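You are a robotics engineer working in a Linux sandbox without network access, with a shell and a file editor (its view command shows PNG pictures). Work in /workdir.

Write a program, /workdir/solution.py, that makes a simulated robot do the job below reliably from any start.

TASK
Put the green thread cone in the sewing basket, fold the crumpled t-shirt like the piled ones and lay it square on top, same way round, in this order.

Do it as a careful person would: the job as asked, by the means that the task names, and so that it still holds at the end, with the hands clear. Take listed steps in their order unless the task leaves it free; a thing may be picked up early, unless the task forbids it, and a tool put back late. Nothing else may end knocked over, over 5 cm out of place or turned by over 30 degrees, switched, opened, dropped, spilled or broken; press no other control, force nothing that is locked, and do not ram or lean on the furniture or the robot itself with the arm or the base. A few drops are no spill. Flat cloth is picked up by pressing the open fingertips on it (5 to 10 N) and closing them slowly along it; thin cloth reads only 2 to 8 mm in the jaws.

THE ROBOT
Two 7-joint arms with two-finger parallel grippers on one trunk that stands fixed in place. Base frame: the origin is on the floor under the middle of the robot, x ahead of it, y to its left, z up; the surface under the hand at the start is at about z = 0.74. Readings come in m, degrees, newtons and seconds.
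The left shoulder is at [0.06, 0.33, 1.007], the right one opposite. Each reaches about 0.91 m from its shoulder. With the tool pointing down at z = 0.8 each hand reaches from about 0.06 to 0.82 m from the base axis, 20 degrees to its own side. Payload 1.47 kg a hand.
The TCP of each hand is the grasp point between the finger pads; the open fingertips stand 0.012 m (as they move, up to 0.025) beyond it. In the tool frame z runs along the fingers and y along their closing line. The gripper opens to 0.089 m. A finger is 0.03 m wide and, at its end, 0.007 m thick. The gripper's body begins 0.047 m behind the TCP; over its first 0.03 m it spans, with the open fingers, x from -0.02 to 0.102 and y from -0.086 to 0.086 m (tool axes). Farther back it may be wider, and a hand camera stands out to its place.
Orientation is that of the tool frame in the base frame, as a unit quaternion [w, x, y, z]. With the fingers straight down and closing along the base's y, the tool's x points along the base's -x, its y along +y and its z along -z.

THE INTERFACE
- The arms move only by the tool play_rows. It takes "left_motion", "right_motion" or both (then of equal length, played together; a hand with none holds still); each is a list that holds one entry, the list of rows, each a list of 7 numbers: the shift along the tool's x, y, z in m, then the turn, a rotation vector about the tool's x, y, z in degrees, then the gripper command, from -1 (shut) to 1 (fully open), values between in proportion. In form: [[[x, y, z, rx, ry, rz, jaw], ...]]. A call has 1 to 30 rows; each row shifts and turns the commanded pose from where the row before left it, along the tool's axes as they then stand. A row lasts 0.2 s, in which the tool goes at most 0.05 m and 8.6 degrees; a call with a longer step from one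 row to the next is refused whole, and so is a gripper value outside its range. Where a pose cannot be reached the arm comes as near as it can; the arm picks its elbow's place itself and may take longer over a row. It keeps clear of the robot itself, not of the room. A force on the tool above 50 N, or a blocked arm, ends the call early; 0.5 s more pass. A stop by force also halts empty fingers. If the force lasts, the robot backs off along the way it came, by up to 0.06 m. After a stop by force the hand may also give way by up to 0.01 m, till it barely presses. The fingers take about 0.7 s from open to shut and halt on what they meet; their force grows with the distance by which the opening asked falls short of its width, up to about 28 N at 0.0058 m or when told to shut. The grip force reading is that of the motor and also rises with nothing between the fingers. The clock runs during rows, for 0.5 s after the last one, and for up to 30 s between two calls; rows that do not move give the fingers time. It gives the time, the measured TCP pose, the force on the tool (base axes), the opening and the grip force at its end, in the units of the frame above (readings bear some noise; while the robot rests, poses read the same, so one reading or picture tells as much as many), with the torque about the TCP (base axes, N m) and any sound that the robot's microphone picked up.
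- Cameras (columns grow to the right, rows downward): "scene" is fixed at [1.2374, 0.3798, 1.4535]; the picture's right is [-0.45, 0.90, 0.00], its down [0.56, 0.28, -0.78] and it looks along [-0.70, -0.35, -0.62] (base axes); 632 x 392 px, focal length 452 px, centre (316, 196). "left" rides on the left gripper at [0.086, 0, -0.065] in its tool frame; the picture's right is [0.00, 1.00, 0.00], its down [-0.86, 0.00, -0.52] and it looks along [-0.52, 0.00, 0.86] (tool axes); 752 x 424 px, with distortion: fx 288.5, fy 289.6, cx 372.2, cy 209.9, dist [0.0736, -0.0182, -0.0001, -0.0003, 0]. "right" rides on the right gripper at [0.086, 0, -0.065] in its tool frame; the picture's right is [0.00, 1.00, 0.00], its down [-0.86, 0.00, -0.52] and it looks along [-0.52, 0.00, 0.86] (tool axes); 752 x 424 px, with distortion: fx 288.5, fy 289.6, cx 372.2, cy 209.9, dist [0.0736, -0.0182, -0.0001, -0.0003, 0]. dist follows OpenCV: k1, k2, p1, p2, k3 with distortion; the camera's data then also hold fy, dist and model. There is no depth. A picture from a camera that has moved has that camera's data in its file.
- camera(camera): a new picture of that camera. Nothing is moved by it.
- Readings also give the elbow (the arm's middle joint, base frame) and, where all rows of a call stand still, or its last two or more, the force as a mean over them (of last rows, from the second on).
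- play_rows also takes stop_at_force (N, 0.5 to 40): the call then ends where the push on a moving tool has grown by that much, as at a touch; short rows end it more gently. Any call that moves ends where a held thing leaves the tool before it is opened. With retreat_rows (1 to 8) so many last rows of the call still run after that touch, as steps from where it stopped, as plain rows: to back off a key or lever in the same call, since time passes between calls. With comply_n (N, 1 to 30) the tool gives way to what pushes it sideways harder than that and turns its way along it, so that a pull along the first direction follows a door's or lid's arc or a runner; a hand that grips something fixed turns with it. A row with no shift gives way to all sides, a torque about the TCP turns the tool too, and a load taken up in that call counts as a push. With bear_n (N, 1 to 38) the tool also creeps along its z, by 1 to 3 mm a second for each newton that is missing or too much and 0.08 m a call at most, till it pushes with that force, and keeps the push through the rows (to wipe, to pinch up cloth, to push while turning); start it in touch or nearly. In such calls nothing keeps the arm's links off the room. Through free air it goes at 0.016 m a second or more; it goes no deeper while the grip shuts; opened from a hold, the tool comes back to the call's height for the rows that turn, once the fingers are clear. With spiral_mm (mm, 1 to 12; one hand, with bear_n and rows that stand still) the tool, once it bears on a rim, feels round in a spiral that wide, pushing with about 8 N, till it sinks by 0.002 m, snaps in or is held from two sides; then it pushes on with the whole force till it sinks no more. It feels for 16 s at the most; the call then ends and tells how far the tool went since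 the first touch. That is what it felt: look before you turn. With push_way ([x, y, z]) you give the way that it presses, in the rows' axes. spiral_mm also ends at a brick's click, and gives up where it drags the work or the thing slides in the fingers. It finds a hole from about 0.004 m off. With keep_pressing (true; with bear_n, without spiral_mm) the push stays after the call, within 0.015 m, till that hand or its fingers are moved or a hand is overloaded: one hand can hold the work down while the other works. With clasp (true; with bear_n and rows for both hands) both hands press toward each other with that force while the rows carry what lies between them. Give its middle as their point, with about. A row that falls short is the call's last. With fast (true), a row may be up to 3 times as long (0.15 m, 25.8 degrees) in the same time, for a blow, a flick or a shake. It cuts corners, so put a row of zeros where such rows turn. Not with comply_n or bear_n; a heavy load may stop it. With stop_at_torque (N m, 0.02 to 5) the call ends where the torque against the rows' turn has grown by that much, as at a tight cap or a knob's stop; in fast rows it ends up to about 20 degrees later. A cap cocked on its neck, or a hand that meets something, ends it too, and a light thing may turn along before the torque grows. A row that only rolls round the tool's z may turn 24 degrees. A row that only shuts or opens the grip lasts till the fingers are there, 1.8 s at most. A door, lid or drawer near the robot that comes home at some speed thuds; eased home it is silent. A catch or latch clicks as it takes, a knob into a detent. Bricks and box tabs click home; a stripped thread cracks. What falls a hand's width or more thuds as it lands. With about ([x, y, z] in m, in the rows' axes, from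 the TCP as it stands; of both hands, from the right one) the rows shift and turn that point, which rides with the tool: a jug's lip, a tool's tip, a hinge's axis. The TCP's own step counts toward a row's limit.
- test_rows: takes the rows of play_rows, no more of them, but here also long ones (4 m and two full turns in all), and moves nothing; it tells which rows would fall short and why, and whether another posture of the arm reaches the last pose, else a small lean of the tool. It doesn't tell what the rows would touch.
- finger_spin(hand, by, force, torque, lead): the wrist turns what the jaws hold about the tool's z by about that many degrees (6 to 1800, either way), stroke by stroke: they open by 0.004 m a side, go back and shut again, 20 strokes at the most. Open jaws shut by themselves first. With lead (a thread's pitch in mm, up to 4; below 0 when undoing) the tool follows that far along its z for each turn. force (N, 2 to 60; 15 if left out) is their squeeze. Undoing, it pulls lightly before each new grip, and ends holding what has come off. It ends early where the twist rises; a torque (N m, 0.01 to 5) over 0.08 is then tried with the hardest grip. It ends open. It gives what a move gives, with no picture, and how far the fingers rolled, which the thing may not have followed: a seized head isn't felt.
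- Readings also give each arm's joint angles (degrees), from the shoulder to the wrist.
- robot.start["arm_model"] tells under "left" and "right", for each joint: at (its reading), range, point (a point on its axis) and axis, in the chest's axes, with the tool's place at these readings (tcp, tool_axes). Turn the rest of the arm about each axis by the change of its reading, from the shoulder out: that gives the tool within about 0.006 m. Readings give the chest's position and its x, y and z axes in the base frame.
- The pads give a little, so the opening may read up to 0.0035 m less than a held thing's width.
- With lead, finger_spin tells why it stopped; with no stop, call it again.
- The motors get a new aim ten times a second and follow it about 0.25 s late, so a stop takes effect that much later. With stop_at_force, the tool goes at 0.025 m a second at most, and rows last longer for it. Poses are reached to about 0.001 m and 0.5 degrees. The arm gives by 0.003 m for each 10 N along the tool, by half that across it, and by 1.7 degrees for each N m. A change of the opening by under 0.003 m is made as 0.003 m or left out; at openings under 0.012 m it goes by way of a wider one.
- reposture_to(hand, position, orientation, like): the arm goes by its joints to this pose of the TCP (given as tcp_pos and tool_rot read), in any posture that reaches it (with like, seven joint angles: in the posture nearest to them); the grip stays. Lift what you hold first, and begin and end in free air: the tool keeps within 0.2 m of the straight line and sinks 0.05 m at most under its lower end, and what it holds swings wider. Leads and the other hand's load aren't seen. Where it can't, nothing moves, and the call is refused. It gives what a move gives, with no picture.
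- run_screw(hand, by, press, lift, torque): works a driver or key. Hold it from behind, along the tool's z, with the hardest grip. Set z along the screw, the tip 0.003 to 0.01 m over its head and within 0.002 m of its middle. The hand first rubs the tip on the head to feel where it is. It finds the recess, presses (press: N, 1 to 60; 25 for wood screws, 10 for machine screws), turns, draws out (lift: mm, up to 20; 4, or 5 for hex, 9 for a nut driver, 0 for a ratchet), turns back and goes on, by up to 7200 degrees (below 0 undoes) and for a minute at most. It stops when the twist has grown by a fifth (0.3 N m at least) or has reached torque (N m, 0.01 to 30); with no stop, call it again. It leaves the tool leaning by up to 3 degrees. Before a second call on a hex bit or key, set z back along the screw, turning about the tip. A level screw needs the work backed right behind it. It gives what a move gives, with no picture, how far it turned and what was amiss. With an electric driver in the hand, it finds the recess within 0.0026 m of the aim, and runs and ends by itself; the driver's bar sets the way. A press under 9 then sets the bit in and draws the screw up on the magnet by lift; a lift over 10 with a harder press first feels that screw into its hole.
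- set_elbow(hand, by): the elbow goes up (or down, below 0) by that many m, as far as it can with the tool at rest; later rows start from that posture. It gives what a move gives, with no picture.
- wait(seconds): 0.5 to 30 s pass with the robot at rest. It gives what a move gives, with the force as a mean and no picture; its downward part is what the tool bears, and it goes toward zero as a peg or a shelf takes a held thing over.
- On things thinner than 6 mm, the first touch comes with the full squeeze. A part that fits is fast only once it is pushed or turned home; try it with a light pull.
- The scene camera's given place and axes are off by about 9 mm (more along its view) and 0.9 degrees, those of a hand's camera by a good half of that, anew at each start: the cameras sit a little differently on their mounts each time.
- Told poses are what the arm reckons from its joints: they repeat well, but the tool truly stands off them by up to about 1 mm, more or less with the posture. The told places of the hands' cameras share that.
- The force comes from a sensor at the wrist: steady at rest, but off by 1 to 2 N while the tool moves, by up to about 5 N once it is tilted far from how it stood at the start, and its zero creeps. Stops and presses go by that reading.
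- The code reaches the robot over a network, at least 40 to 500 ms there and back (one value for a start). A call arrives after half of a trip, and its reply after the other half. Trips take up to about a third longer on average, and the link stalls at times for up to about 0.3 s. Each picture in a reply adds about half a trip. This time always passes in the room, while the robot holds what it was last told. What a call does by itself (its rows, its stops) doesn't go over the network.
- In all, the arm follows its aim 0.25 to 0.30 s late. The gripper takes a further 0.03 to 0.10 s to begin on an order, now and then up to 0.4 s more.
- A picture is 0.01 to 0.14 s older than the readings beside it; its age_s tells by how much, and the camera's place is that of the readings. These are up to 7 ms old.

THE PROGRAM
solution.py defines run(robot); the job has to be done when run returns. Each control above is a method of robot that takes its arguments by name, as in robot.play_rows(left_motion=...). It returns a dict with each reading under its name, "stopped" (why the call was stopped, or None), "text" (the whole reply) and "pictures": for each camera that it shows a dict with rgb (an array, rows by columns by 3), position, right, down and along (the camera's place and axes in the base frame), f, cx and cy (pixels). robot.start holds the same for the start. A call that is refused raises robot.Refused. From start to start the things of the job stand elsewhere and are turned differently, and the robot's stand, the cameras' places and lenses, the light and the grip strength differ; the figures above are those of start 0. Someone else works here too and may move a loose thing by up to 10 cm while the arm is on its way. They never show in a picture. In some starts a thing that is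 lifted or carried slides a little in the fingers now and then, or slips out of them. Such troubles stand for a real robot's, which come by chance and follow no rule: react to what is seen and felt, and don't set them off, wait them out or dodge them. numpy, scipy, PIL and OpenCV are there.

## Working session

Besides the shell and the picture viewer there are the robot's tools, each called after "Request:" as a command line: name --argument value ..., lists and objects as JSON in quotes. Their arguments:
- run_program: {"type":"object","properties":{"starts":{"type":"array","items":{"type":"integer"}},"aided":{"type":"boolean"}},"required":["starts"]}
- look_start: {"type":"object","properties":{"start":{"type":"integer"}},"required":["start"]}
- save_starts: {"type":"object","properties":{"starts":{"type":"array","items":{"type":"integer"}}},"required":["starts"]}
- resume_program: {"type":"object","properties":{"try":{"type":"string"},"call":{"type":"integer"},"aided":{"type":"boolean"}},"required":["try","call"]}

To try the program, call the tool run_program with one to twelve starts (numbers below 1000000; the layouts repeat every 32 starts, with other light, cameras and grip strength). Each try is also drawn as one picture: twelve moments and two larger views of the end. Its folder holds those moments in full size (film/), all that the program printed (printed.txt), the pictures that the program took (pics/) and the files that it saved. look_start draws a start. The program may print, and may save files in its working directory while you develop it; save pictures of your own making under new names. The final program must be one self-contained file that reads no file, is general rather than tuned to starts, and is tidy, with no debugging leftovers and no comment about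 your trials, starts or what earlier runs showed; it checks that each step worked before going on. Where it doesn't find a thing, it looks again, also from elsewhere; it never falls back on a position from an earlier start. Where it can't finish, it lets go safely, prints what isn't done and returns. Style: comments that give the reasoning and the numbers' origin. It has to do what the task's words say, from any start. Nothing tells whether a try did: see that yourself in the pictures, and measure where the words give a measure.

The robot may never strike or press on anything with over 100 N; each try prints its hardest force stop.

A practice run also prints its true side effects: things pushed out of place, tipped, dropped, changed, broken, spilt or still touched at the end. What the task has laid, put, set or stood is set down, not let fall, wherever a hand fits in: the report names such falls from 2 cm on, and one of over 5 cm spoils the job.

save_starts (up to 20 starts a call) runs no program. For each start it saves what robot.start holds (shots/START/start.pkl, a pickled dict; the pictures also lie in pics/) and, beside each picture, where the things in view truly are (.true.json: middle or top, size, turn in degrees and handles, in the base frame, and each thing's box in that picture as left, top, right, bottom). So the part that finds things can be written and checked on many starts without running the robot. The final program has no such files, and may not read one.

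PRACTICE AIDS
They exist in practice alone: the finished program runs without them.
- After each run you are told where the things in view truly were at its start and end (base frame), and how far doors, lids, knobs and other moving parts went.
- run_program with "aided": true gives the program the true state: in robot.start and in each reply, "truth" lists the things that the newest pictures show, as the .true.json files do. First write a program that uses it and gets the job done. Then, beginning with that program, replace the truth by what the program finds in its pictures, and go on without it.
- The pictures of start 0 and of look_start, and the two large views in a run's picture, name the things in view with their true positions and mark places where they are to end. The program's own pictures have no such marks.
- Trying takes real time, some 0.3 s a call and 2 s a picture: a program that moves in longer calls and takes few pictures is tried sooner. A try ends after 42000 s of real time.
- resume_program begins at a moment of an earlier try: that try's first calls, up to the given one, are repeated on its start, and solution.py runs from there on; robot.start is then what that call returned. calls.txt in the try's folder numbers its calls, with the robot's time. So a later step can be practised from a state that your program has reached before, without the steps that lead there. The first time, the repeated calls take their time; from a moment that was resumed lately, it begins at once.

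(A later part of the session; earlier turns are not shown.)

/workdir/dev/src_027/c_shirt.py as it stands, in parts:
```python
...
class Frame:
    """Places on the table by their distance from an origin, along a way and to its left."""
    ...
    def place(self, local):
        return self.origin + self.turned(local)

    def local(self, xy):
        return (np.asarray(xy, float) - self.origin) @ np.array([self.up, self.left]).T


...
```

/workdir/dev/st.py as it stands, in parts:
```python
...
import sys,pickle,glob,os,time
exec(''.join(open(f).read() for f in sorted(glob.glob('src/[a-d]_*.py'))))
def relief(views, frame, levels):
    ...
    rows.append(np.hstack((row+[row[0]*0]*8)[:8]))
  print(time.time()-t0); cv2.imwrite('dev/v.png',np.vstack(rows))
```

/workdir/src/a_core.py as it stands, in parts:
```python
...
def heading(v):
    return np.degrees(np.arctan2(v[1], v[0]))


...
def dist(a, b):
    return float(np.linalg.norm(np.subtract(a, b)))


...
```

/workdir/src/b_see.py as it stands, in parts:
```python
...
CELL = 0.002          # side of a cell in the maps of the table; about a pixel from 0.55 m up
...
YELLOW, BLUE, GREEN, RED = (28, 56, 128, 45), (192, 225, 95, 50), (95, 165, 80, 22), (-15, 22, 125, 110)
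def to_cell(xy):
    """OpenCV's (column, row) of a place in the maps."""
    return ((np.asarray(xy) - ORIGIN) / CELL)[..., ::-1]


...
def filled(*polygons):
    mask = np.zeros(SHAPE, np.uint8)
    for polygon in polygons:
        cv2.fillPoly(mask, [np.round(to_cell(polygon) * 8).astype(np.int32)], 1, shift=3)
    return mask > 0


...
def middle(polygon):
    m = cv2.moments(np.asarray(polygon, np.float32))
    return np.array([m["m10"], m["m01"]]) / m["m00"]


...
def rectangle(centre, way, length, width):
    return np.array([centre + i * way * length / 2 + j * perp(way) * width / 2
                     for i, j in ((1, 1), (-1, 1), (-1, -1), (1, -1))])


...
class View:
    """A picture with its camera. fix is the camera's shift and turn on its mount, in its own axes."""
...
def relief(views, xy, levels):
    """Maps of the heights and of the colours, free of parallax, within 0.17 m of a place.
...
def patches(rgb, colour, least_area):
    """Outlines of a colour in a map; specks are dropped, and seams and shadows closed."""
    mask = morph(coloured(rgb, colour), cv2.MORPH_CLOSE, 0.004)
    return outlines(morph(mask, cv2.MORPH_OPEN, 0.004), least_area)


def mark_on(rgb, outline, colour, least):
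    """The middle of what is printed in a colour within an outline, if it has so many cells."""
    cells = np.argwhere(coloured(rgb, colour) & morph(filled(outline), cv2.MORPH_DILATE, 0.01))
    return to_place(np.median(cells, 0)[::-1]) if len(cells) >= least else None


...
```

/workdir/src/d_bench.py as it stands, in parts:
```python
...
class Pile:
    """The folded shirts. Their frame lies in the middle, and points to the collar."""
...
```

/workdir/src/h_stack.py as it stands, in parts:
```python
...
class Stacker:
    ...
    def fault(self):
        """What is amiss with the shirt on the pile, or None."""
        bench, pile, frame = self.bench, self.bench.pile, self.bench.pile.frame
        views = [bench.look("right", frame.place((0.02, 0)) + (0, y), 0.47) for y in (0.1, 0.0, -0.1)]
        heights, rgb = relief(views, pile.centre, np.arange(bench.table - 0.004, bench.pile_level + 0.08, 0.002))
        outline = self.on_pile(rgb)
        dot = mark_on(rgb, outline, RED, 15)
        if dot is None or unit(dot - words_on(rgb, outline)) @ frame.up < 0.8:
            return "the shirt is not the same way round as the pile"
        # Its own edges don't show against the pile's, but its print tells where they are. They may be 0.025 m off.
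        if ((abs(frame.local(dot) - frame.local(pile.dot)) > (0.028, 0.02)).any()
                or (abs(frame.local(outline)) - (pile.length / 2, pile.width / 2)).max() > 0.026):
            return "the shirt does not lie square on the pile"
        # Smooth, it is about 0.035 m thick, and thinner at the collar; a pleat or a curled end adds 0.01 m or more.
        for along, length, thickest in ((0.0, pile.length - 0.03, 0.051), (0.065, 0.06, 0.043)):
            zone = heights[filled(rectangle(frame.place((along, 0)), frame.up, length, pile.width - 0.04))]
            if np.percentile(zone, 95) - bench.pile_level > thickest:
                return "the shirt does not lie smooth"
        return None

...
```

Request:
run_program --starts '[38,51,52,61,62,40,46,53,59,43,55,42]'

```text
start 38: the program ran to its end; ended at 587 s after 322 calls; force stops 0; side effects: none; picture: runs/028_start38/film.png
truly, at the start (base frame, m): green thread cone middle [0.341, -0.372, 0.783], turned 22.0 degrees; tee basket top [0.422, 0.341, 0.744], turned -129.0 degrees; yellow t-shirt middle [0.479, -0.119, 0.764], its own corners (two of the hem, then the upper outer ends) [[0.462, -0.093, 0.741], [0.458, -0.118, 0.741], [0.517, -0.158, 0.741], [0.397, -0.131, 0.747]], the middle of its top edge [0.536, -0.099, 0.75], 23% lying open; sewing basket middle [0.422, 0.341, 0.765], turned -129.0 degrees; folded yellow t-shirt middle [0.573, -0.43, 0.771], turned -87.0 degrees; folded yellow t-shirt middle [0.586, -0.436, 0.75], turned -90.0 degrees
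truly, at the end (base frame, m): green thread cone middle [0.434, 0.346, 0.787], turned 97.0 degrees; tee basket top [0.423, 0.34, 0.744], turned -129.0 degrees; yellow t-shirt middle [0.554, -0.416, 0.795], its own corners (two of the hem, then the upper outer ends) [[0.642, -0.401, 0.802], [0.636, -0.455, 0.792], [0.556, -0.445, 0.79], [0.575, -0.379, 0.79]], the middle of its top edge [0.659, -0.415, 0.791], 26% lying open; sewing basket middle [0.423, 0.34, 0.765], turned -129.0 degrees; folded yellow t-shirt middle [0.559, -0.421, 0.771], turned -90.0 degrees

start 51: the program ran to its end; ended at 495 s after 287 calls; force stops 0; side effects: none; picture: runs/028_start51/film.png
truly, at the start (base frame, m): green thread cone middle [0.357, -0.369, 0.783], turned -141.0 degrees; tee basket top [0.522, 0.226, 0.744], turned -80.0 degrees; yellow t-shirt middle [0.552, -0.185, 0.764], its own corners (two of the hem, then the upper outer ends) [[0.557, -0.155, 0.741], [0.537, -0.171, 0.741], [0.555, -0.24, 0.741], [0.483, -0.14, 0.747]], the middle of its top edge [0.608, -0.208, 0.75], 23% lying open; sewing basket middle [0.522, 0.226, 0.765], turned -80.0 degrees; folded yellow t-shirt middle [0.548, -0.544, 0.771], turned -93.0 degrees; folded yellow t-shirt middle [0.558, -0.556, 0.75], turned -96.0 degrees
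truly, at the end (base frame, m): green thread cone middle [0.528, 0.224, 0.787], turned -83.0 degrees; tee basket top [0.523, 0.225, 0.744], turned -80.0 degrees; yellow t-shirt middle [0.508, -0.515, 0.796], its own corners (two of the hem, then the upper outer ends) [[0.586, -0.507, 0.794], [0.458, -0.429, 0.751], [0.523, -0.622, 0.792], [0.564, -0.519, 0.785]], the middle of its top edge [0.632, -0.562, 0.783], 28% lying open; folded yellow t-shirt middle [0.534, -0.539, 0.771], turned -96.0 degrees; sewing basket middle [0.523, 0.225, 0.765], turned -80.0 degrees; folded yellow t-shirt middle [0.544, -0.547, 0.75], turned -97.0 degrees

start 52: the program ran to its end; ended at 432 s after 254 calls; force stops 0; side effects: none; picture: runs/028_start52/film.png
truly, at the start (base frame, m): green thread cone middle [0.41, -0.26, 0.783], turned 94.0 degrees; tee basket top [0.58, 0.269, 0.744], turned -97.0 degrees; yellow t-shirt middle [0.586, -0.152, 0.764], its own corners (two of the hem, then the upper outer ends) [[0.57, -0.126, 0.741], [0.565, -0.151, 0.741], [0.622, -0.193, 0.741], [0.504, -0.16, 0.747]], the middle of its top edge [0.644, -0.135, 0.75], 23% lying open; sewing basket middle [0.58, 0.269, 0.765], turned -97.0 degrees; folded yellow t-shirt middle [0.492, -0.503, 0.771], turned -87.0 degrees
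truly, at the end (base frame, m): green thread cone middle [0.589, 0.275, 0.787], turned 154.0 degrees; tee basket top [0.58, 0.269, 0.744], turned -97.0 degrees; yellow t-shirt middle [0.474, -0.489, 0.795], its own corners (two of the hem, then the upper outer ends) [[0.564, -0.453, 0.793], [0.546, -0.527, 0.793], [0.519, -0.556, 0.792], [0.475, -0.473, 0.796]], the middle of its top edge [0.586, -0.501, 0.783], 26% lying open; folded yellow t-shirt middle [0.483, -0.494, 0.771], turned -91.0 degrees; folded yellow t-shirt middle [0.495, -0.497, 0.75], turned -91.0 degrees; sewing basket middle [0.58, 0.269, 0.765], turned -97.0 degrees

start 61: the program ran to its end; ended at 589 s after 334 calls; force stops 0; side effects: none; picture: runs/028_start61/film.png
truly, at the start (base frame, m): green thread cone middle [0.434, -0.174, 0.783], turned 63.0 degrees; tee basket top [0.605, 0.514, 0.744], turned -58.0 degrees; yellow t-shirt middle [0.626, 0.174, 0.764], its own corners (two of the hem, then the upper outer ends) [[0.624, 0.205, 0.741], [0.608, 0.185, 0.741], [0.639, 0.122, 0.741], [0.549, 0.205, 0.747]], the middle of its top edge [0.685, 0.164, 0.75], 23% lying open; sewing basket middle [0.605, 0.514, 0.765], turned -58.0 degrees; folded yellow t-shirt middle [0.644, -0.253, 0.771], turned -101.0 degrees; folded yellow t-shirt middle [0.652, -0.266, 0.75], turned -104.0 degrees
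truly, at the end (base frame, m): green thread cone middle [0.607, 0.515, 0.787], turned 139.0 degrees; yellow t-shirt middle [0.634, -0.239, 0.794], its own corners (two of the hem, then the upper outer ends) [[0.724, -0.222, 0.792], [0.703, -0.301, 0.79], [0.643, -0.244, 0.793], [0.694, -0.249, 0.804]], the middle of its top edge [0.741, -0.258, 0.8], 28% lying open; sewing basket middle [0.605, 0.514, 0.765], turned -58.0 degrees; folded yellow t-shirt middle [0.64, -0.244, 0.771], turned -103.0 degrees; folded yellow t-shirt middle [0.648, -0.254, 0.75], turned -104.0 degrees

start 62: the program ran to its end; ended at 557 s after 291 calls; force stops 0; side effects: none; picture: runs/028_start62/film.png
truly, at the start (base frame, m): green thread cone middle [0.436, -0.082, 0.783], turned 26.0 degrees; tee basket top [0.599, 0.537, 0.744], turned -89.0 degrees; yellow t-shirt middle [0.552, 0.098, 0.764], its own corners (two of the hem, then the upper outer ends) [[0.539, 0.126, 0.741], [0.532, 0.101, 0.741], [0.584, 0.054, 0.741], [0.47, 0.098, 0.747]], the middle of its top edge [0.612, 0.11, 0.75], 23% lying open; sewing basket middle [0.599, 0.537, 0.765], turned -89.0 degrees; folded yellow t-shirt middle [0.548, -0.289, 0.771], turned -67.0 degrees; folded yellow t-shirt middle [0.561, -0.292, 0.75], turned -69.0 degrees
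truly, at the end (base frame, m): green thread cone middle [0.598, 0.533, 0.787], turned 83.0 degrees; tee basket top [0.6, 0.537, 0.744], turned -89.0 degrees; yellow t-shirt middle [0.548, -0.293, 0.793], its own corners (two of the hem, then the upper outer ends) [[0.62, -0.23, 0.792], [0.629, -0.302, 0.792], [0.593, -0.334, 0.794], [0.537, -0.246, 0.79]], the middle of its top edge [0.646, -0.244, 0.788], 27% lying open; folded yellow t-shirt middle [0.548, -0.289, 0.771], turned -67.0 degrees; sewing basket middle [0.6, 0.537, 0.765], turned -89.0 degrees

start 40: the program ran to its end; ended at 447 s after 272 calls; force stops 0; side effects: none; picture: runs/028_start40/film.png
truly, at the start (base frame, m): green thread cone middle [0.384, -0.019, 0.783], turned 119.0 degrees; tee basket top [0.527, 0.509, 0.744], turned -74.0 degrees; yellow t-shirt middle [0.551, 0.07, 0.764], its own corners (two of the hem, then the upper outer ends) [[0.553, 0.101, 0.741], [0.535, 0.083, 0.741], [0.557, 0.016, 0.741], [0.479, 0.111, 0.747]], the middle of its top edge [0.608, 0.051, 0.75], 24% lying open; folded yellow t-shirt middle [0.554, -0.288, 0.771], turned -68.0 degrees; folded yellow t-shirt middle [0.566, -0.291, 0.75], turned -70.0 degrees; sewing basket middle [0.527, 0.509, 0.765], turned -74.0 degrees
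truly, at the end (base frame, m): green thread cone middle [0.524, 0.511, 0.787], turned -169.0 degrees; tee basket top [0.528, 0.509, 0.744], turned -74.0 degrees; yellow t-shirt middle [0.547, -0.283, 0.794], its own corners (two of the hem, then the upper outer ends) [[0.614, -0.215, 0.793], [0.634, -0.297, 0.79], [0.564, -0.312, 0.789], [0.588, -0.222, 0.793]], the middle of its top edge [0.649, -0.238, 0.789], 29% lying open; folded yellow t-shirt middle [0.554, -0.288, 0.771], turned -68.0 degrees; sewing basket middle [0.528, 0.509, 0.765], turned -74.0 degrees; folded yellow t-shirt middle [0.567, -0.291, 0.75], turned -71.0 degrees

start 46: the program ran to its end; ended at 513 s after 288 calls; force stops 0; side effects: none; picture: runs/028_start46/film.png
truly, at the start (base frame, m): green thread cone middle [0.569, -0.287, 0.783], turned 161.0 degrees; tee basket top [0.672, 0.299, 0.744], turned -82.0 degrees; yellow t-shirt middle [0.601, -0.105, 0.764], its own corners (two of the hem, then the upper outer ends) [[0.592, -0.076, 0.741], [0.581, -0.099, 0.741], [0.627, -0.153, 0.741], [0.519, -0.094, 0.747]], the middle of its top edge [0.661, -0.102, 0.75], 23% lying open
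truly, at the end (base frame, m): green thread cone middle [0.67, 0.297, 0.787], turned -155.0 degrees; tee basket top [0.673, 0.299, 0.744], turned -82.0 degrees; yellow t-shirt middle [0.754, -0.483, 0.795], its own corners (two of the hem, then the upper outer ends) [[0.834, -0.434, 0.79], [0.836, -0.497, 0.796], [0.793, -0.526, 0.795], [0.766, -0.439, 0.79]], the middle of its top edge [0.852, -0.454, 0.795], 25% lying open; sewing basket middle [0.673, 0.299, 0.765], turned -82.0 degrees

start 53: the program ran to its end; ended at 848 s after 388 calls; force stops 0; side effects: none; picture: runs/028_start53/film.png
truly, at the start (base frame, m): green thread cone middle [0.567, -0.358, 0.783], turned 129.0 degrees; tee basket top [0.592, 0.288, 0.744], turned -97.0 degrees; yellow t-shirt middle [0.7, -0.11, 0.764], its own corners (two of the hem, then the upper outer ends) [[0.681, -0.086, 0.741], [0.679, -0.111, 0.741], [0.741, -0.145, 0.741], [0.619, -0.129, 0.747]], the middle of its top edge [0.755, -0.085, 0.75], 23% lying open; folded yellow t-shirt middle [0.655, -0.534, 0.771], turned -96.0 degrees; folded yellow t-shirt middle [0.665, -0.549, 0.75], turned -98.0 degrees; sewing basket middle [0.592, 0.288, 0.765], turned -97.0 degrees
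truly, at the end (base frame, m): green thread cone middle [0.599, 0.287, 0.787], turned -157.0 degrees; yellow t-shirt middle [0.641, -0.528, 0.793], its own corners (two of the hem, then the upper outer ends) [[0.73, -0.504, 0.792], [0.709, -0.601, 0.792], [0.654, -0.535, 0.789], [0.64, -0.479, 0.791]], the middle of its top edge [0.752, -0.527, 0.786], 29% lying open; sewing basket middle [0.592, 0.288, 0.765], turned -97.0 degrees; folded yellow t-shirt middle [0.64, -0.529, 0.771], turned -98.0 degrees; folded yellow t-shirt middle [0.651, -0.539, 0.75], turned -100.0 degrees

start 59: the program ran to its end; ended at 484 s after 280 calls; force stops 0; side effects: none; picture: runs/028_start59/film.png
truly, at the start (base frame, m): green thread cone middle [0.314, -0.194, 0.783], turned 140.0 degrees; tee basket top [0.45, 0.546, 0.744], turned -90.0 degrees; yellow t-shirt middle [0.504, 0.079, 0.764], its own corners (two of the hem, then the upper outer ends) [[0.501, 0.109, 0.741], [0.486, 0.089, 0.741], [0.52, 0.027, 0.741], [0.426, 0.106, 0.747]], the middle of its top edge [0.564, 0.07, 0.75], 23% lying open; sewing basket middle [0.45, 0.546, 0.765], turned -90.0 degrees; folded yellow t-shirt middle [0.535, -0.22, 0.771], turned -87.0 degrees; folded yellow t-shirt middle [0.547, -0.226, 0.75], turned -90.0 degrees
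truly, at the end (base frame, m): green thread cone middle [0.444, 0.555, 0.787], turned -130.0 degrees; tee basket top [0.451, 0.547, 0.744], turned -90.0 degrees; yellow t-shirt middle [0.53, -0.213, 0.792], its own corners (two of the hem, then the upper outer ends) [[0.617, -0.164, 0.788], [0.607, -0.256, 0.79], [0.575, -0.276, 0.792], [0.539, -0.212, 0.788]], the middle of its top edge [0.652, -0.214, 0.783], 32% lying open; sewing basket middle [0.451, 0.547, 0.765], turned -90.0 degrees; folded yellow t-shirt middle [0.544, -0.218, 0.771], turned -90.0 degrees

start 43: the program ran to its end; ended at 469 s after 230 calls; force stops 0; side effects: none; picture: runs/028_start43/film.png
truly, at the start (base frame, m): green thread cone middle [0.265, -0.045, 0.783], turned 114.0 degrees; tee basket top [0.469, 0.485, 0.744], turned -56.0 degrees; yellow t-shirt middle [0.449, 0.109, 0.764], its own corners (two of the hem, then the upper outer ends) [[0.432, 0.135, 0.741], [0.429, 0.109, 0.741], [0.489, 0.072, 0.741], [0.368, 0.095, 0.747]], the middle of its top edge [0.506, 0.131, 0.75], 23% lying open; sewing basket middle [0.469, 0.485, 0.765], turned -56.0 degrees; folded yellow t-shirt middle [0.45, -0.304, 0.771], turned -112.0 degrees; folded yellow t-shirt middle [0.455, -0.311, 0.75], turned -114.0 degrees
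truly, at the end (base frame, m): green thread cone middle [0.476, 0.478, 0.787], turned -172.0 degrees; tee basket top [0.47, 0.485, 0.744], turned -56.0 degrees; yellow t-shirt middle [0.434, -0.298, 0.794], its own corners (two of the hem, then the upper outer ends) [[0.528, -0.295, 0.79], [0.494, -0.362, 0.791], [0.442, -0.355, 0.791], [0.462, -0.265, 0.792]], the middle of its top edge [0.534, -0.351, 0.783], 28% lying open; sewing basket middle [0.47, 0.485, 0.765], turned -56.0 degrees; folded yellow t-shirt middle [0.455, -0.311, 0.75], turned -114.0 degrees

start 55: the program ran to its end; ended at 865 s after 461 calls; force stops 0; side effects: none; picture: runs/028_start55/film.png
truly, at the start (base frame, m): green thread cone middle [0.275, -0.103, 0.783], turned -102.0 degrees; tee basket top [0.504, 0.482, 0.744], turned -126.0 degrees; yellow t-shirt middle [0.49, 0.122, 0.764], its own corners (two of the hem, then the upper outer ends) [[0.48, 0.151, 0.741], [0.47, 0.128, 0.741], [0.516, 0.074, 0.741], [0.408, 0.132, 0.747]], the middle of its top edge [0.55, 0.126, 0.75], 23% lying open; folded yellow t-shirt middle [0.539, -0.305, 0.771], turned -91.0 degrees; folded yellow t-shirt middle [0.549, -0.314, 0.75], turned -93.0 degrees; sewing basket middle [0.504, 0.482, 0.765], turned -126.0 degrees
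truly, at the end (base frame, m): green thread cone middle [0.497, 0.481, 0.787], turned -26.0 degrees; tee basket top [0.505, 0.482, 0.744], turned -126.0 degrees; yellow t-shirt middle [0.546, -0.305, 0.794], its own corners (two of the hem, then the upper outer ends) [[0.644, -0.263, 0.796], [0.615, -0.345, 0.791], [0.603, -0.362, 0.797], [0.546, -0.28, 0.79]], the middle of its top edge [0.657, -0.309, 0.783], 27% lying open; folded yellow t-shirt middle [0.546, -0.304, 0.771], turned -90.0 degrees; sewing basket middle [0.505, 0.482, 0.765], turned -126.0 degrees; folded yellow t-shirt middle [0.556, -0.314, 0.75], turned -93.0 degrees

start 42: the program ran to its end; ended at 511 s after 274 calls; force stops 0; side effects: none; picture: runs/028_start42/film.png
truly, at the start (base frame, m): green thread cone middle [0.294, -0.198, 0.783], turned -109.0 degrees; tee basket top [0.586, 0.44, 0.744], turned -106.0 degrees; yellow t-shirt middle [0.504, -0.034, 0.764], its own corners (two of the hem, then the upper outer ends) [[0.497, -0.004, 0.741], [0.485, -0.026, 0.741], [0.527, -0.083, 0.741], [0.423, -0.017, 0.747]], the middle of its top edge [0.565, -0.034, 0.75], 23% lying open; sewing basket middle [0.586, 0.44, 0.765], turned -106.0 degrees
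truly, at the end (base frame, m): green thread cone middle [0.58, 0.444, 0.787], turned -34.0 degrees; tee basket top [0.587, 0.441, 0.744], turned -106.0 degrees; yellow t-shirt middle [0.582, -0.341, 0.794], its own corners (two of the hem, then the upper outer ends) [[0.682, -0.316, 0.785], [0.648, -0.401, 0.79], [0.592, -0.397, 0.792], [0.64, -0.31, 0.796]], the middle of its top edge [0.683, -0.381, 0.783], 28% lying open; folded yellow t-shirt middle [0.591, -0.343, 0.771], turned -109.0 degrees; sewing basket middle [0.587, 0.441, 0.765], turned -106.0 degrees; folded yellow t-shirt middle [0.6, -0.348, 0.75], turned -108.0 degrees
```

```bash
cd /workdir; for n in 38 51 52 61 62 40 46 53 59 43 55 42; do echo "== $n: $(cat runs/028_start$n/printed.txt | tr '\n' ' ')"; grep -E "TROUBLE|FAULT|HELD|FELT|BAND" runs/028_start$n/log.txt | cut -c1-130; done
```

```text
== 38: 
   TROUBLE the shirt could not be taken the other way round change_hands step run
   BAND [ 0.342 -0.006] 0.7 length 0.434 width 0.180 bulge 0.004
   BAND [ 0.519 -0.007] 1.4 length 0.241 width 0.182 bulge 0.003
   FELT 0.7812 level 0.7752
   BAND [0.688 0.011] -176.9 length 0.240 width 0.183 bulge 0.004
   HELD True [0.0095, 0.008]
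   FAULT the shirt does not lie smooth
   FAULT None
== 51: 
   BAND [ 0.341 -0.04 ] -9.8 length 0.438 width 0.187 bulge 0.004
   BAND [ 0.467 -0.059] -11.3 length 0.255 width 0.191 bulge 0.007
   FELT 0.7813 level 0.7809
   BAND [ 0.692 -0.028] 176.5 length 0.253 width 0.192 bulge 0.003
   HELD True [0.0072, 0.0068]
   FAULT the shirt does not lie smooth
   FAULT None
== 52: 
   BAND [0.343 0.003] -14.1 length 0.436 width 0.179 bulge 0.004
   BAND [ 0.482 -0.036] -13.2 length 0.240 width 0.183 bulge 0.003
   FELT 0.7796 level 0.7758
   BAND [ 0.686 -0.002] 179.9 length 0.239 width 0.186 bulge 0.004
   HELD True [0.0088, 0.0073]
   FAULT the shirt does not lie smooth
   FAULT None
== 61: 
   TROUBLE stopped in row 6 (left hand): the held thing left the tool; the commanded pose is now the measured one move carry run
   BAND [0.341 0.029] 13.4 length 0.429 width 0.186 bulge 0.004
   BAND [0.466 0.06 ] 11.7 length 0.241 width 0.187 bulge 0.006
   FELT 0.7793 level 0.7749
   BAND [0.686 0.083] -170.0 length 0.236 width 0.190 bulge 0.004
   HELD True [0.0083, 0.0083]
   FAULT the shirt does not lie smooth
   FAULT None
== 62: 
   TROUBLE the thread cone has moved carry run run
   BAND [0.343 0.011] 14.5 length 0.429 width 0.179 bulge 0.006
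   BAND [0.479 0.058] 10.1 length 0.234 width 0.184 bulge 0.003
   FELT 0.7805 level 0.7721
   BAND [0.685 0.009] -175.9 length 0.232 width 0.184 bulge 0.004
   HELD True [0.0087, 0.0081]
   FAULT the shirt does not lie smooth
   FAULT None
== 40: 
   TROUBLE stopped in row 6 (left hand): the held thing left the tool; the commanded pose is now the measured one move carry run
   TROUBLE stopped in row 17 (left hand): the held thing left the tool; the commanded pose is now the measured one move carry run
   BAND [0.341 0.011] 13.1 length 0.436 width 0.186 bulge 0.003
   BAND [0.473 0.042] 13.2 length 0.243 width 0.188 bulge 0.004
   FELT 0.7810 level 0.7782
   BAND [0.687 0.011] -175.8 length 0.242 width 0.187 bulge 0.003
   HELD True [0.0095, 0.0092]
   FAULT the shirt does not lie smooth
   FAULT None
== 46: 
   BAND [ 0.414 -0.014] -4.0 length 0.433 width 0.182 bulge 0.003
   BAND [ 0.516 -0.022] -3.1 length 0.239 width 0.180 bulge 0.003
   FELT 0.7805 level 0.7726
   BAND [ 0.687 -0.001] 179.2 length 0.237 width 0.185 bulge 0.002
   HELD True [0.0088, 0.0084]
   FAULT the shirt does not lie smooth
   FAULT None
== 53: 
   TROUBLE the shirt could not be taken the other way round change_hands step run
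   TROUBLE a hand missed the cloth take g step
   BAND [ 0.417 -0.003] -3.1 length 0.435 width 0.201 bulge 0.004
   BAND [ 0.519 -0.013] -4.0 length 0.243 width 0.199 bulge 0.004
   FELT 0.7810 level 0.7752
   BAND [0.693 0.003] -178.6 length 0.240 width 0.201 bulge 0.002
   HELD True [0.0072, 0.0088]
   FAULT None
   FAULT None
== 59: 
   TROUBLE the thread cone has moved carry run run
   BAND [0.337 0.068] 12.4 length 0.431 width 0.200 bulge 0.005
   BAND [0.468 0.095] 13.2 length 0.237 width 0.205 bulge 0.003
   FELT 0.7780 level 0.7758
   BAND [0.686 0.043] -172.6 length 0.237 width 0.205 bulge 0.004
   HELD True [0.0075, 0.0085]
   FAULT None
   FAULT the shirt does not lie square on the pile
   FAULT None
== 43: 
   BAND [0.342 0.02 ] -1.1 length 0.435 width 0.188 bulge 0.004
   BAND [0.511 0.018] -1.1 length 0.246 width 0.186 bulge 0.004
   FELT 0.7803 level 0.7805
   BAND [ 0.684 -0.003] 180.0 length 0.243 width 0.189 bulge 0.002
   HELD True [0.0093, 0.0084]
   FAULT None
   FAULT None
== 55: 
   TROUBLE stopped in row 12 (left hand): the held thing left the tool; the commanded pose is now the measured one move carry run
   BAND [0.344 0.004] 6.6 length 0.430 width 0.179 bulge 0.005
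   BAND [0.505 0.03 ] 2.7 length 0.238 width 0.179 bulge 0.006
   FELT 0.7811 level 0.7711
   BAND [0.689 0.004] -178.2 length 0.238 width 0.181 bulge 0.007
   HELD True [0.0105, 0.0081]
   FAULT the shirt does not lie smooth
   FAULT the shirt does not lie square on the pile
   FAULT the shirt does not lie square on the pile
   TROUBLE the shirt does not lie square on the pile run pile_shirt <lambda>
   BAND [ 0.342 -0.003] 13.6 length 0.429 width 0.180 bulge 0.005
   BAND [0.483 0.033] 11.4 length 0.238 width 0.179 bulge 0.006
   FELT 0.7810 level 0.7711
   BAND [0.689 0.001] -178.5 length 0.235 width 0.181 bulge 0.005
   HELD True [0.0077, 0.0096]
   FAULT None
   FAULT None
== 42: 
   BAND [0.343 0.019] -1.8 length 0.434 width 0.181 bulge 0.003
   BAND [0.515 0.014] -2.1 length 0.244 width 0.181 bulge 0.004
   FELT 0.7801 level 0.7750
   BAND [0.692 0.008] -176.7 length 0.242 width 0.182 bulge 0.003
   HELD True [0.007, 0.0092]
   FAULT the shirt does not lie smooth
   FAULT None
```

```bash
cd /workdir; cat > dev/fl.py <<'E'
# usage: fl.py run starts... : every inspection (stereo triple) of the stack as picture + height map, and the last top view
import sys,pickle,glob,os,time
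exec(''.join(open(f).read() for f in sorted(glob.glob('src/[a-d]_*.py'))))
rows=[]; N=int(os.environ.get('N',3))
def crop(m,fr,sc=1.3):
    r,c=np.mgrid[:int(160*sc),:int(136*sc)]
    xy=fr.place(np.stack([0.16-r*CELL/sc,0.136-c*CELL/sc],-1))
    return cv2.remap(m,to_cell(xy).astype(np.float32),None,cv2.INTER_LINEAR)
for n in sys.argv[2:]:
    fs=sorted(glob.glob(f'runs/{sys.argv[1]}_start{n}/*_fault.pkl')); row=[]
    for i in range(0,len(fs)-2,3):
        P=[pickle.load(open(f,'rb')) for f in fs[i:i+3]]; st=P[0][3]; q=st['pile']; pile=Pile(Frame(q['centre'],heading(q['up'])),q['length'],q['width'],q['dot']); fr=pile.frame
        lv=st['pile_level']
        h,rgb=relief([View(p[0],st['fix']['right']) for p in P],pile.centre,np.arange(0.736,lv+0.08,0.002))
        o=min(patches(rgb,YELLOW,0.02),key=lambda o:dist(middle(o),pile.centre)); dot=mark_on(rgb,o,RED,15)
        loc=fr.local(o); far=h[filled(rectangle(fr.place((0.065,0)),fr.up,0.06,pile.width-0.04))]-lv; al=h[filled(rectangle(fr.origin,fr.up,pile.length-0.03,pile.width-0.04))]-lv
        print(n,i//3,'u %.3f %.3f v %.3f %.3f'%(loc[:,0].min()+pile.length/2,loc[:,0].max()-pile.length/2,loc[:,1].min()+pile.width/2,loc[:,1].max()-pile.width/2),
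          'dot',dot is not None and (fr.local(dot)-fr.local(pile.dot)).round(3),'far',np.percentile(far,[50,95]).round(3),'all',np.percentile(al,[50,95]).round(3))
        col=cv2.applyColorMap(np.clip((h-lv+0.015)/0.07*255,0,255).astype(np.uint8),cv2.COLORMAP_JET)
        a,b=crop(rgb[:,:,::-1].copy(),fr),crop(col,fr); cv2.putText(a,'%s/%d'%(n,i//3),(2,11),0,0.42,(0,0,0),1,cv2.LINE_AA); row+=[a,b]
    row=row[-2*N:]; rows.append(np.hstack((row+[row[0]*0]*2*N)[:2*N]))
if os.environ.get('TWO'):
    rows+=[rows[0]*0]*(len(rows)%2); rows=[np.hstack(rows[i:i+2]) for i in range(0,len(rows),2)]
cv2.imwrite('dev/v.png',np.vstack(rows))
E
N=2 TWO=1 python3 dev/fl.py 028 38 51 52 61 62 40 46 53 59 43 55 42
```

```text
38 0 u -0.012 0.007 v -0.006 0.005 dot [0.008 0.012] far [0.041 0.053] all [0.037 0.049]
38 1 u 0.001 0.014 v -0.005 0.006 dot [0.008 0.013] far [0.031 0.041] all [0.033 0.041]
51 0 u -0.021 0.002 v -0.007 0.015 dot [ 0.008 -0.   ] far [0.025 0.033] all [0.033 0.051]
51 1 u -0.021 0.010 v -0.007 0.017 dot [ 0.01 -0.  ] far [0.023 0.031] all [0.029 0.047]
52 0 u -0.001 0.006 v -0.005 0.002 dot [0.005 0.002] far [0.036 0.05 ] all [0.036 0.046]
52 1 u 0.002 0.006 v -0.005 0.008 dot [0.008 0.006] far [0.028 0.036] all [0.034 0.038]
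61 0 u -0.004 0.008 v -0.010 0.006 dot [0.006 0.004] far [0.037 0.045] all [0.033 0.045]
61 1 u -0.002 0.004 v -0.010 0.006 dot [0.008 0.004] far [0.027 0.037] all [0.031 0.039]
62 0 u 0.002 0.007 v -0.008 0.006 dot [0.01  0.009] far [0.034 0.056] all [0.034 0.046]
62 1 u 0.001 0.009 v -0.009 0.008 dot [0.009 0.007] far [0.03  0.036] all [0.032 0.036]
40 0 u -0.001 0.006 v -0.012 0.009 dot [0.007 0.013] far [0.036 0.048] all [0.034 0.042]
40 1 u 0.003 0.014 v -0.010 0.011 dot [0.017 0.016] far [0.028 0.036] all [0.03  0.036]
46 0 u -0.011 0.006 v -0.008 0.000 dot [0.014 0.001] far [0.043 0.053] all [0.037 0.049]
46 1 u -0.011 0.003 v -0.007 -0.002 dot [0.014 0.001] far [0.031 0.041] all [0.033 0.039]
53 0 u 0.003 0.013 v -0.012 0.011 dot [0.024 0.006] far [0.031 0.037] all [0.031 0.037]
53 1 u 0.002 0.011 v -0.013 0.011 dot [0.024 0.008] far [0.029 0.033] all [0.031 0.037]
59 0 u -0.007 0.014 v -0.025 0.026 dot [0.02  0.002] far [0.028 0.032] all [0.03  0.036]
59 1 u -0.009 0.020 v -0.023 0.027 dot [0.02  0.002] far [0.024 0.026] all [0.026 0.032]
59 2 u -0.009 0.020 v -0.020 0.025 dot [0.019 0.002] far [0.026 0.03 ] all [0.028 0.036]
43 0 u -0.013 0.007 v -0.016 0.002 dot [0.002 0.001] far [0.029 0.039] all [0.033 0.037]
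43 1 u -0.011 0.003 v -0.011 0.004 dot [ 0.003 -0.001] far [0.027 0.031] all [0.031 0.037]
55 0 u -0.004 0.002 v -0.010 0.010 dot [0.026 0.008] far [0.039 0.057] all [0.035 0.051]
55 1 u 0.002 0.030 v -0.010 0.010 dot [0.03  0.008] far [0.029 0.035] all [0.031 0.035]
55 2 u 0.000 0.028 v -0.010 0.012 dot [0.032 0.01 ] far [0.029 0.035] all [0.031 0.035]
55 3 u -0.010 0.006 v -0.010 0.010 dot [0.018 0.008] far [0.035 0.043] all [0.031 0.041]
55 4 u -0.010 0.016 v -0.012 0.012 dot [0.018 0.006] far [0.029 0.031] all [0.029 0.035]
42 0 u -0.004 0.006 v -0.014 0.000 dot [ 0.006 -0.002] far [0.041 0.049] all [0.037 0.045]
42 1 u -0.005 0.008 v -0.018 0.002 dot [ 0.006 -0.002] far [0.031 0.041] all [0.033 0.039]
```

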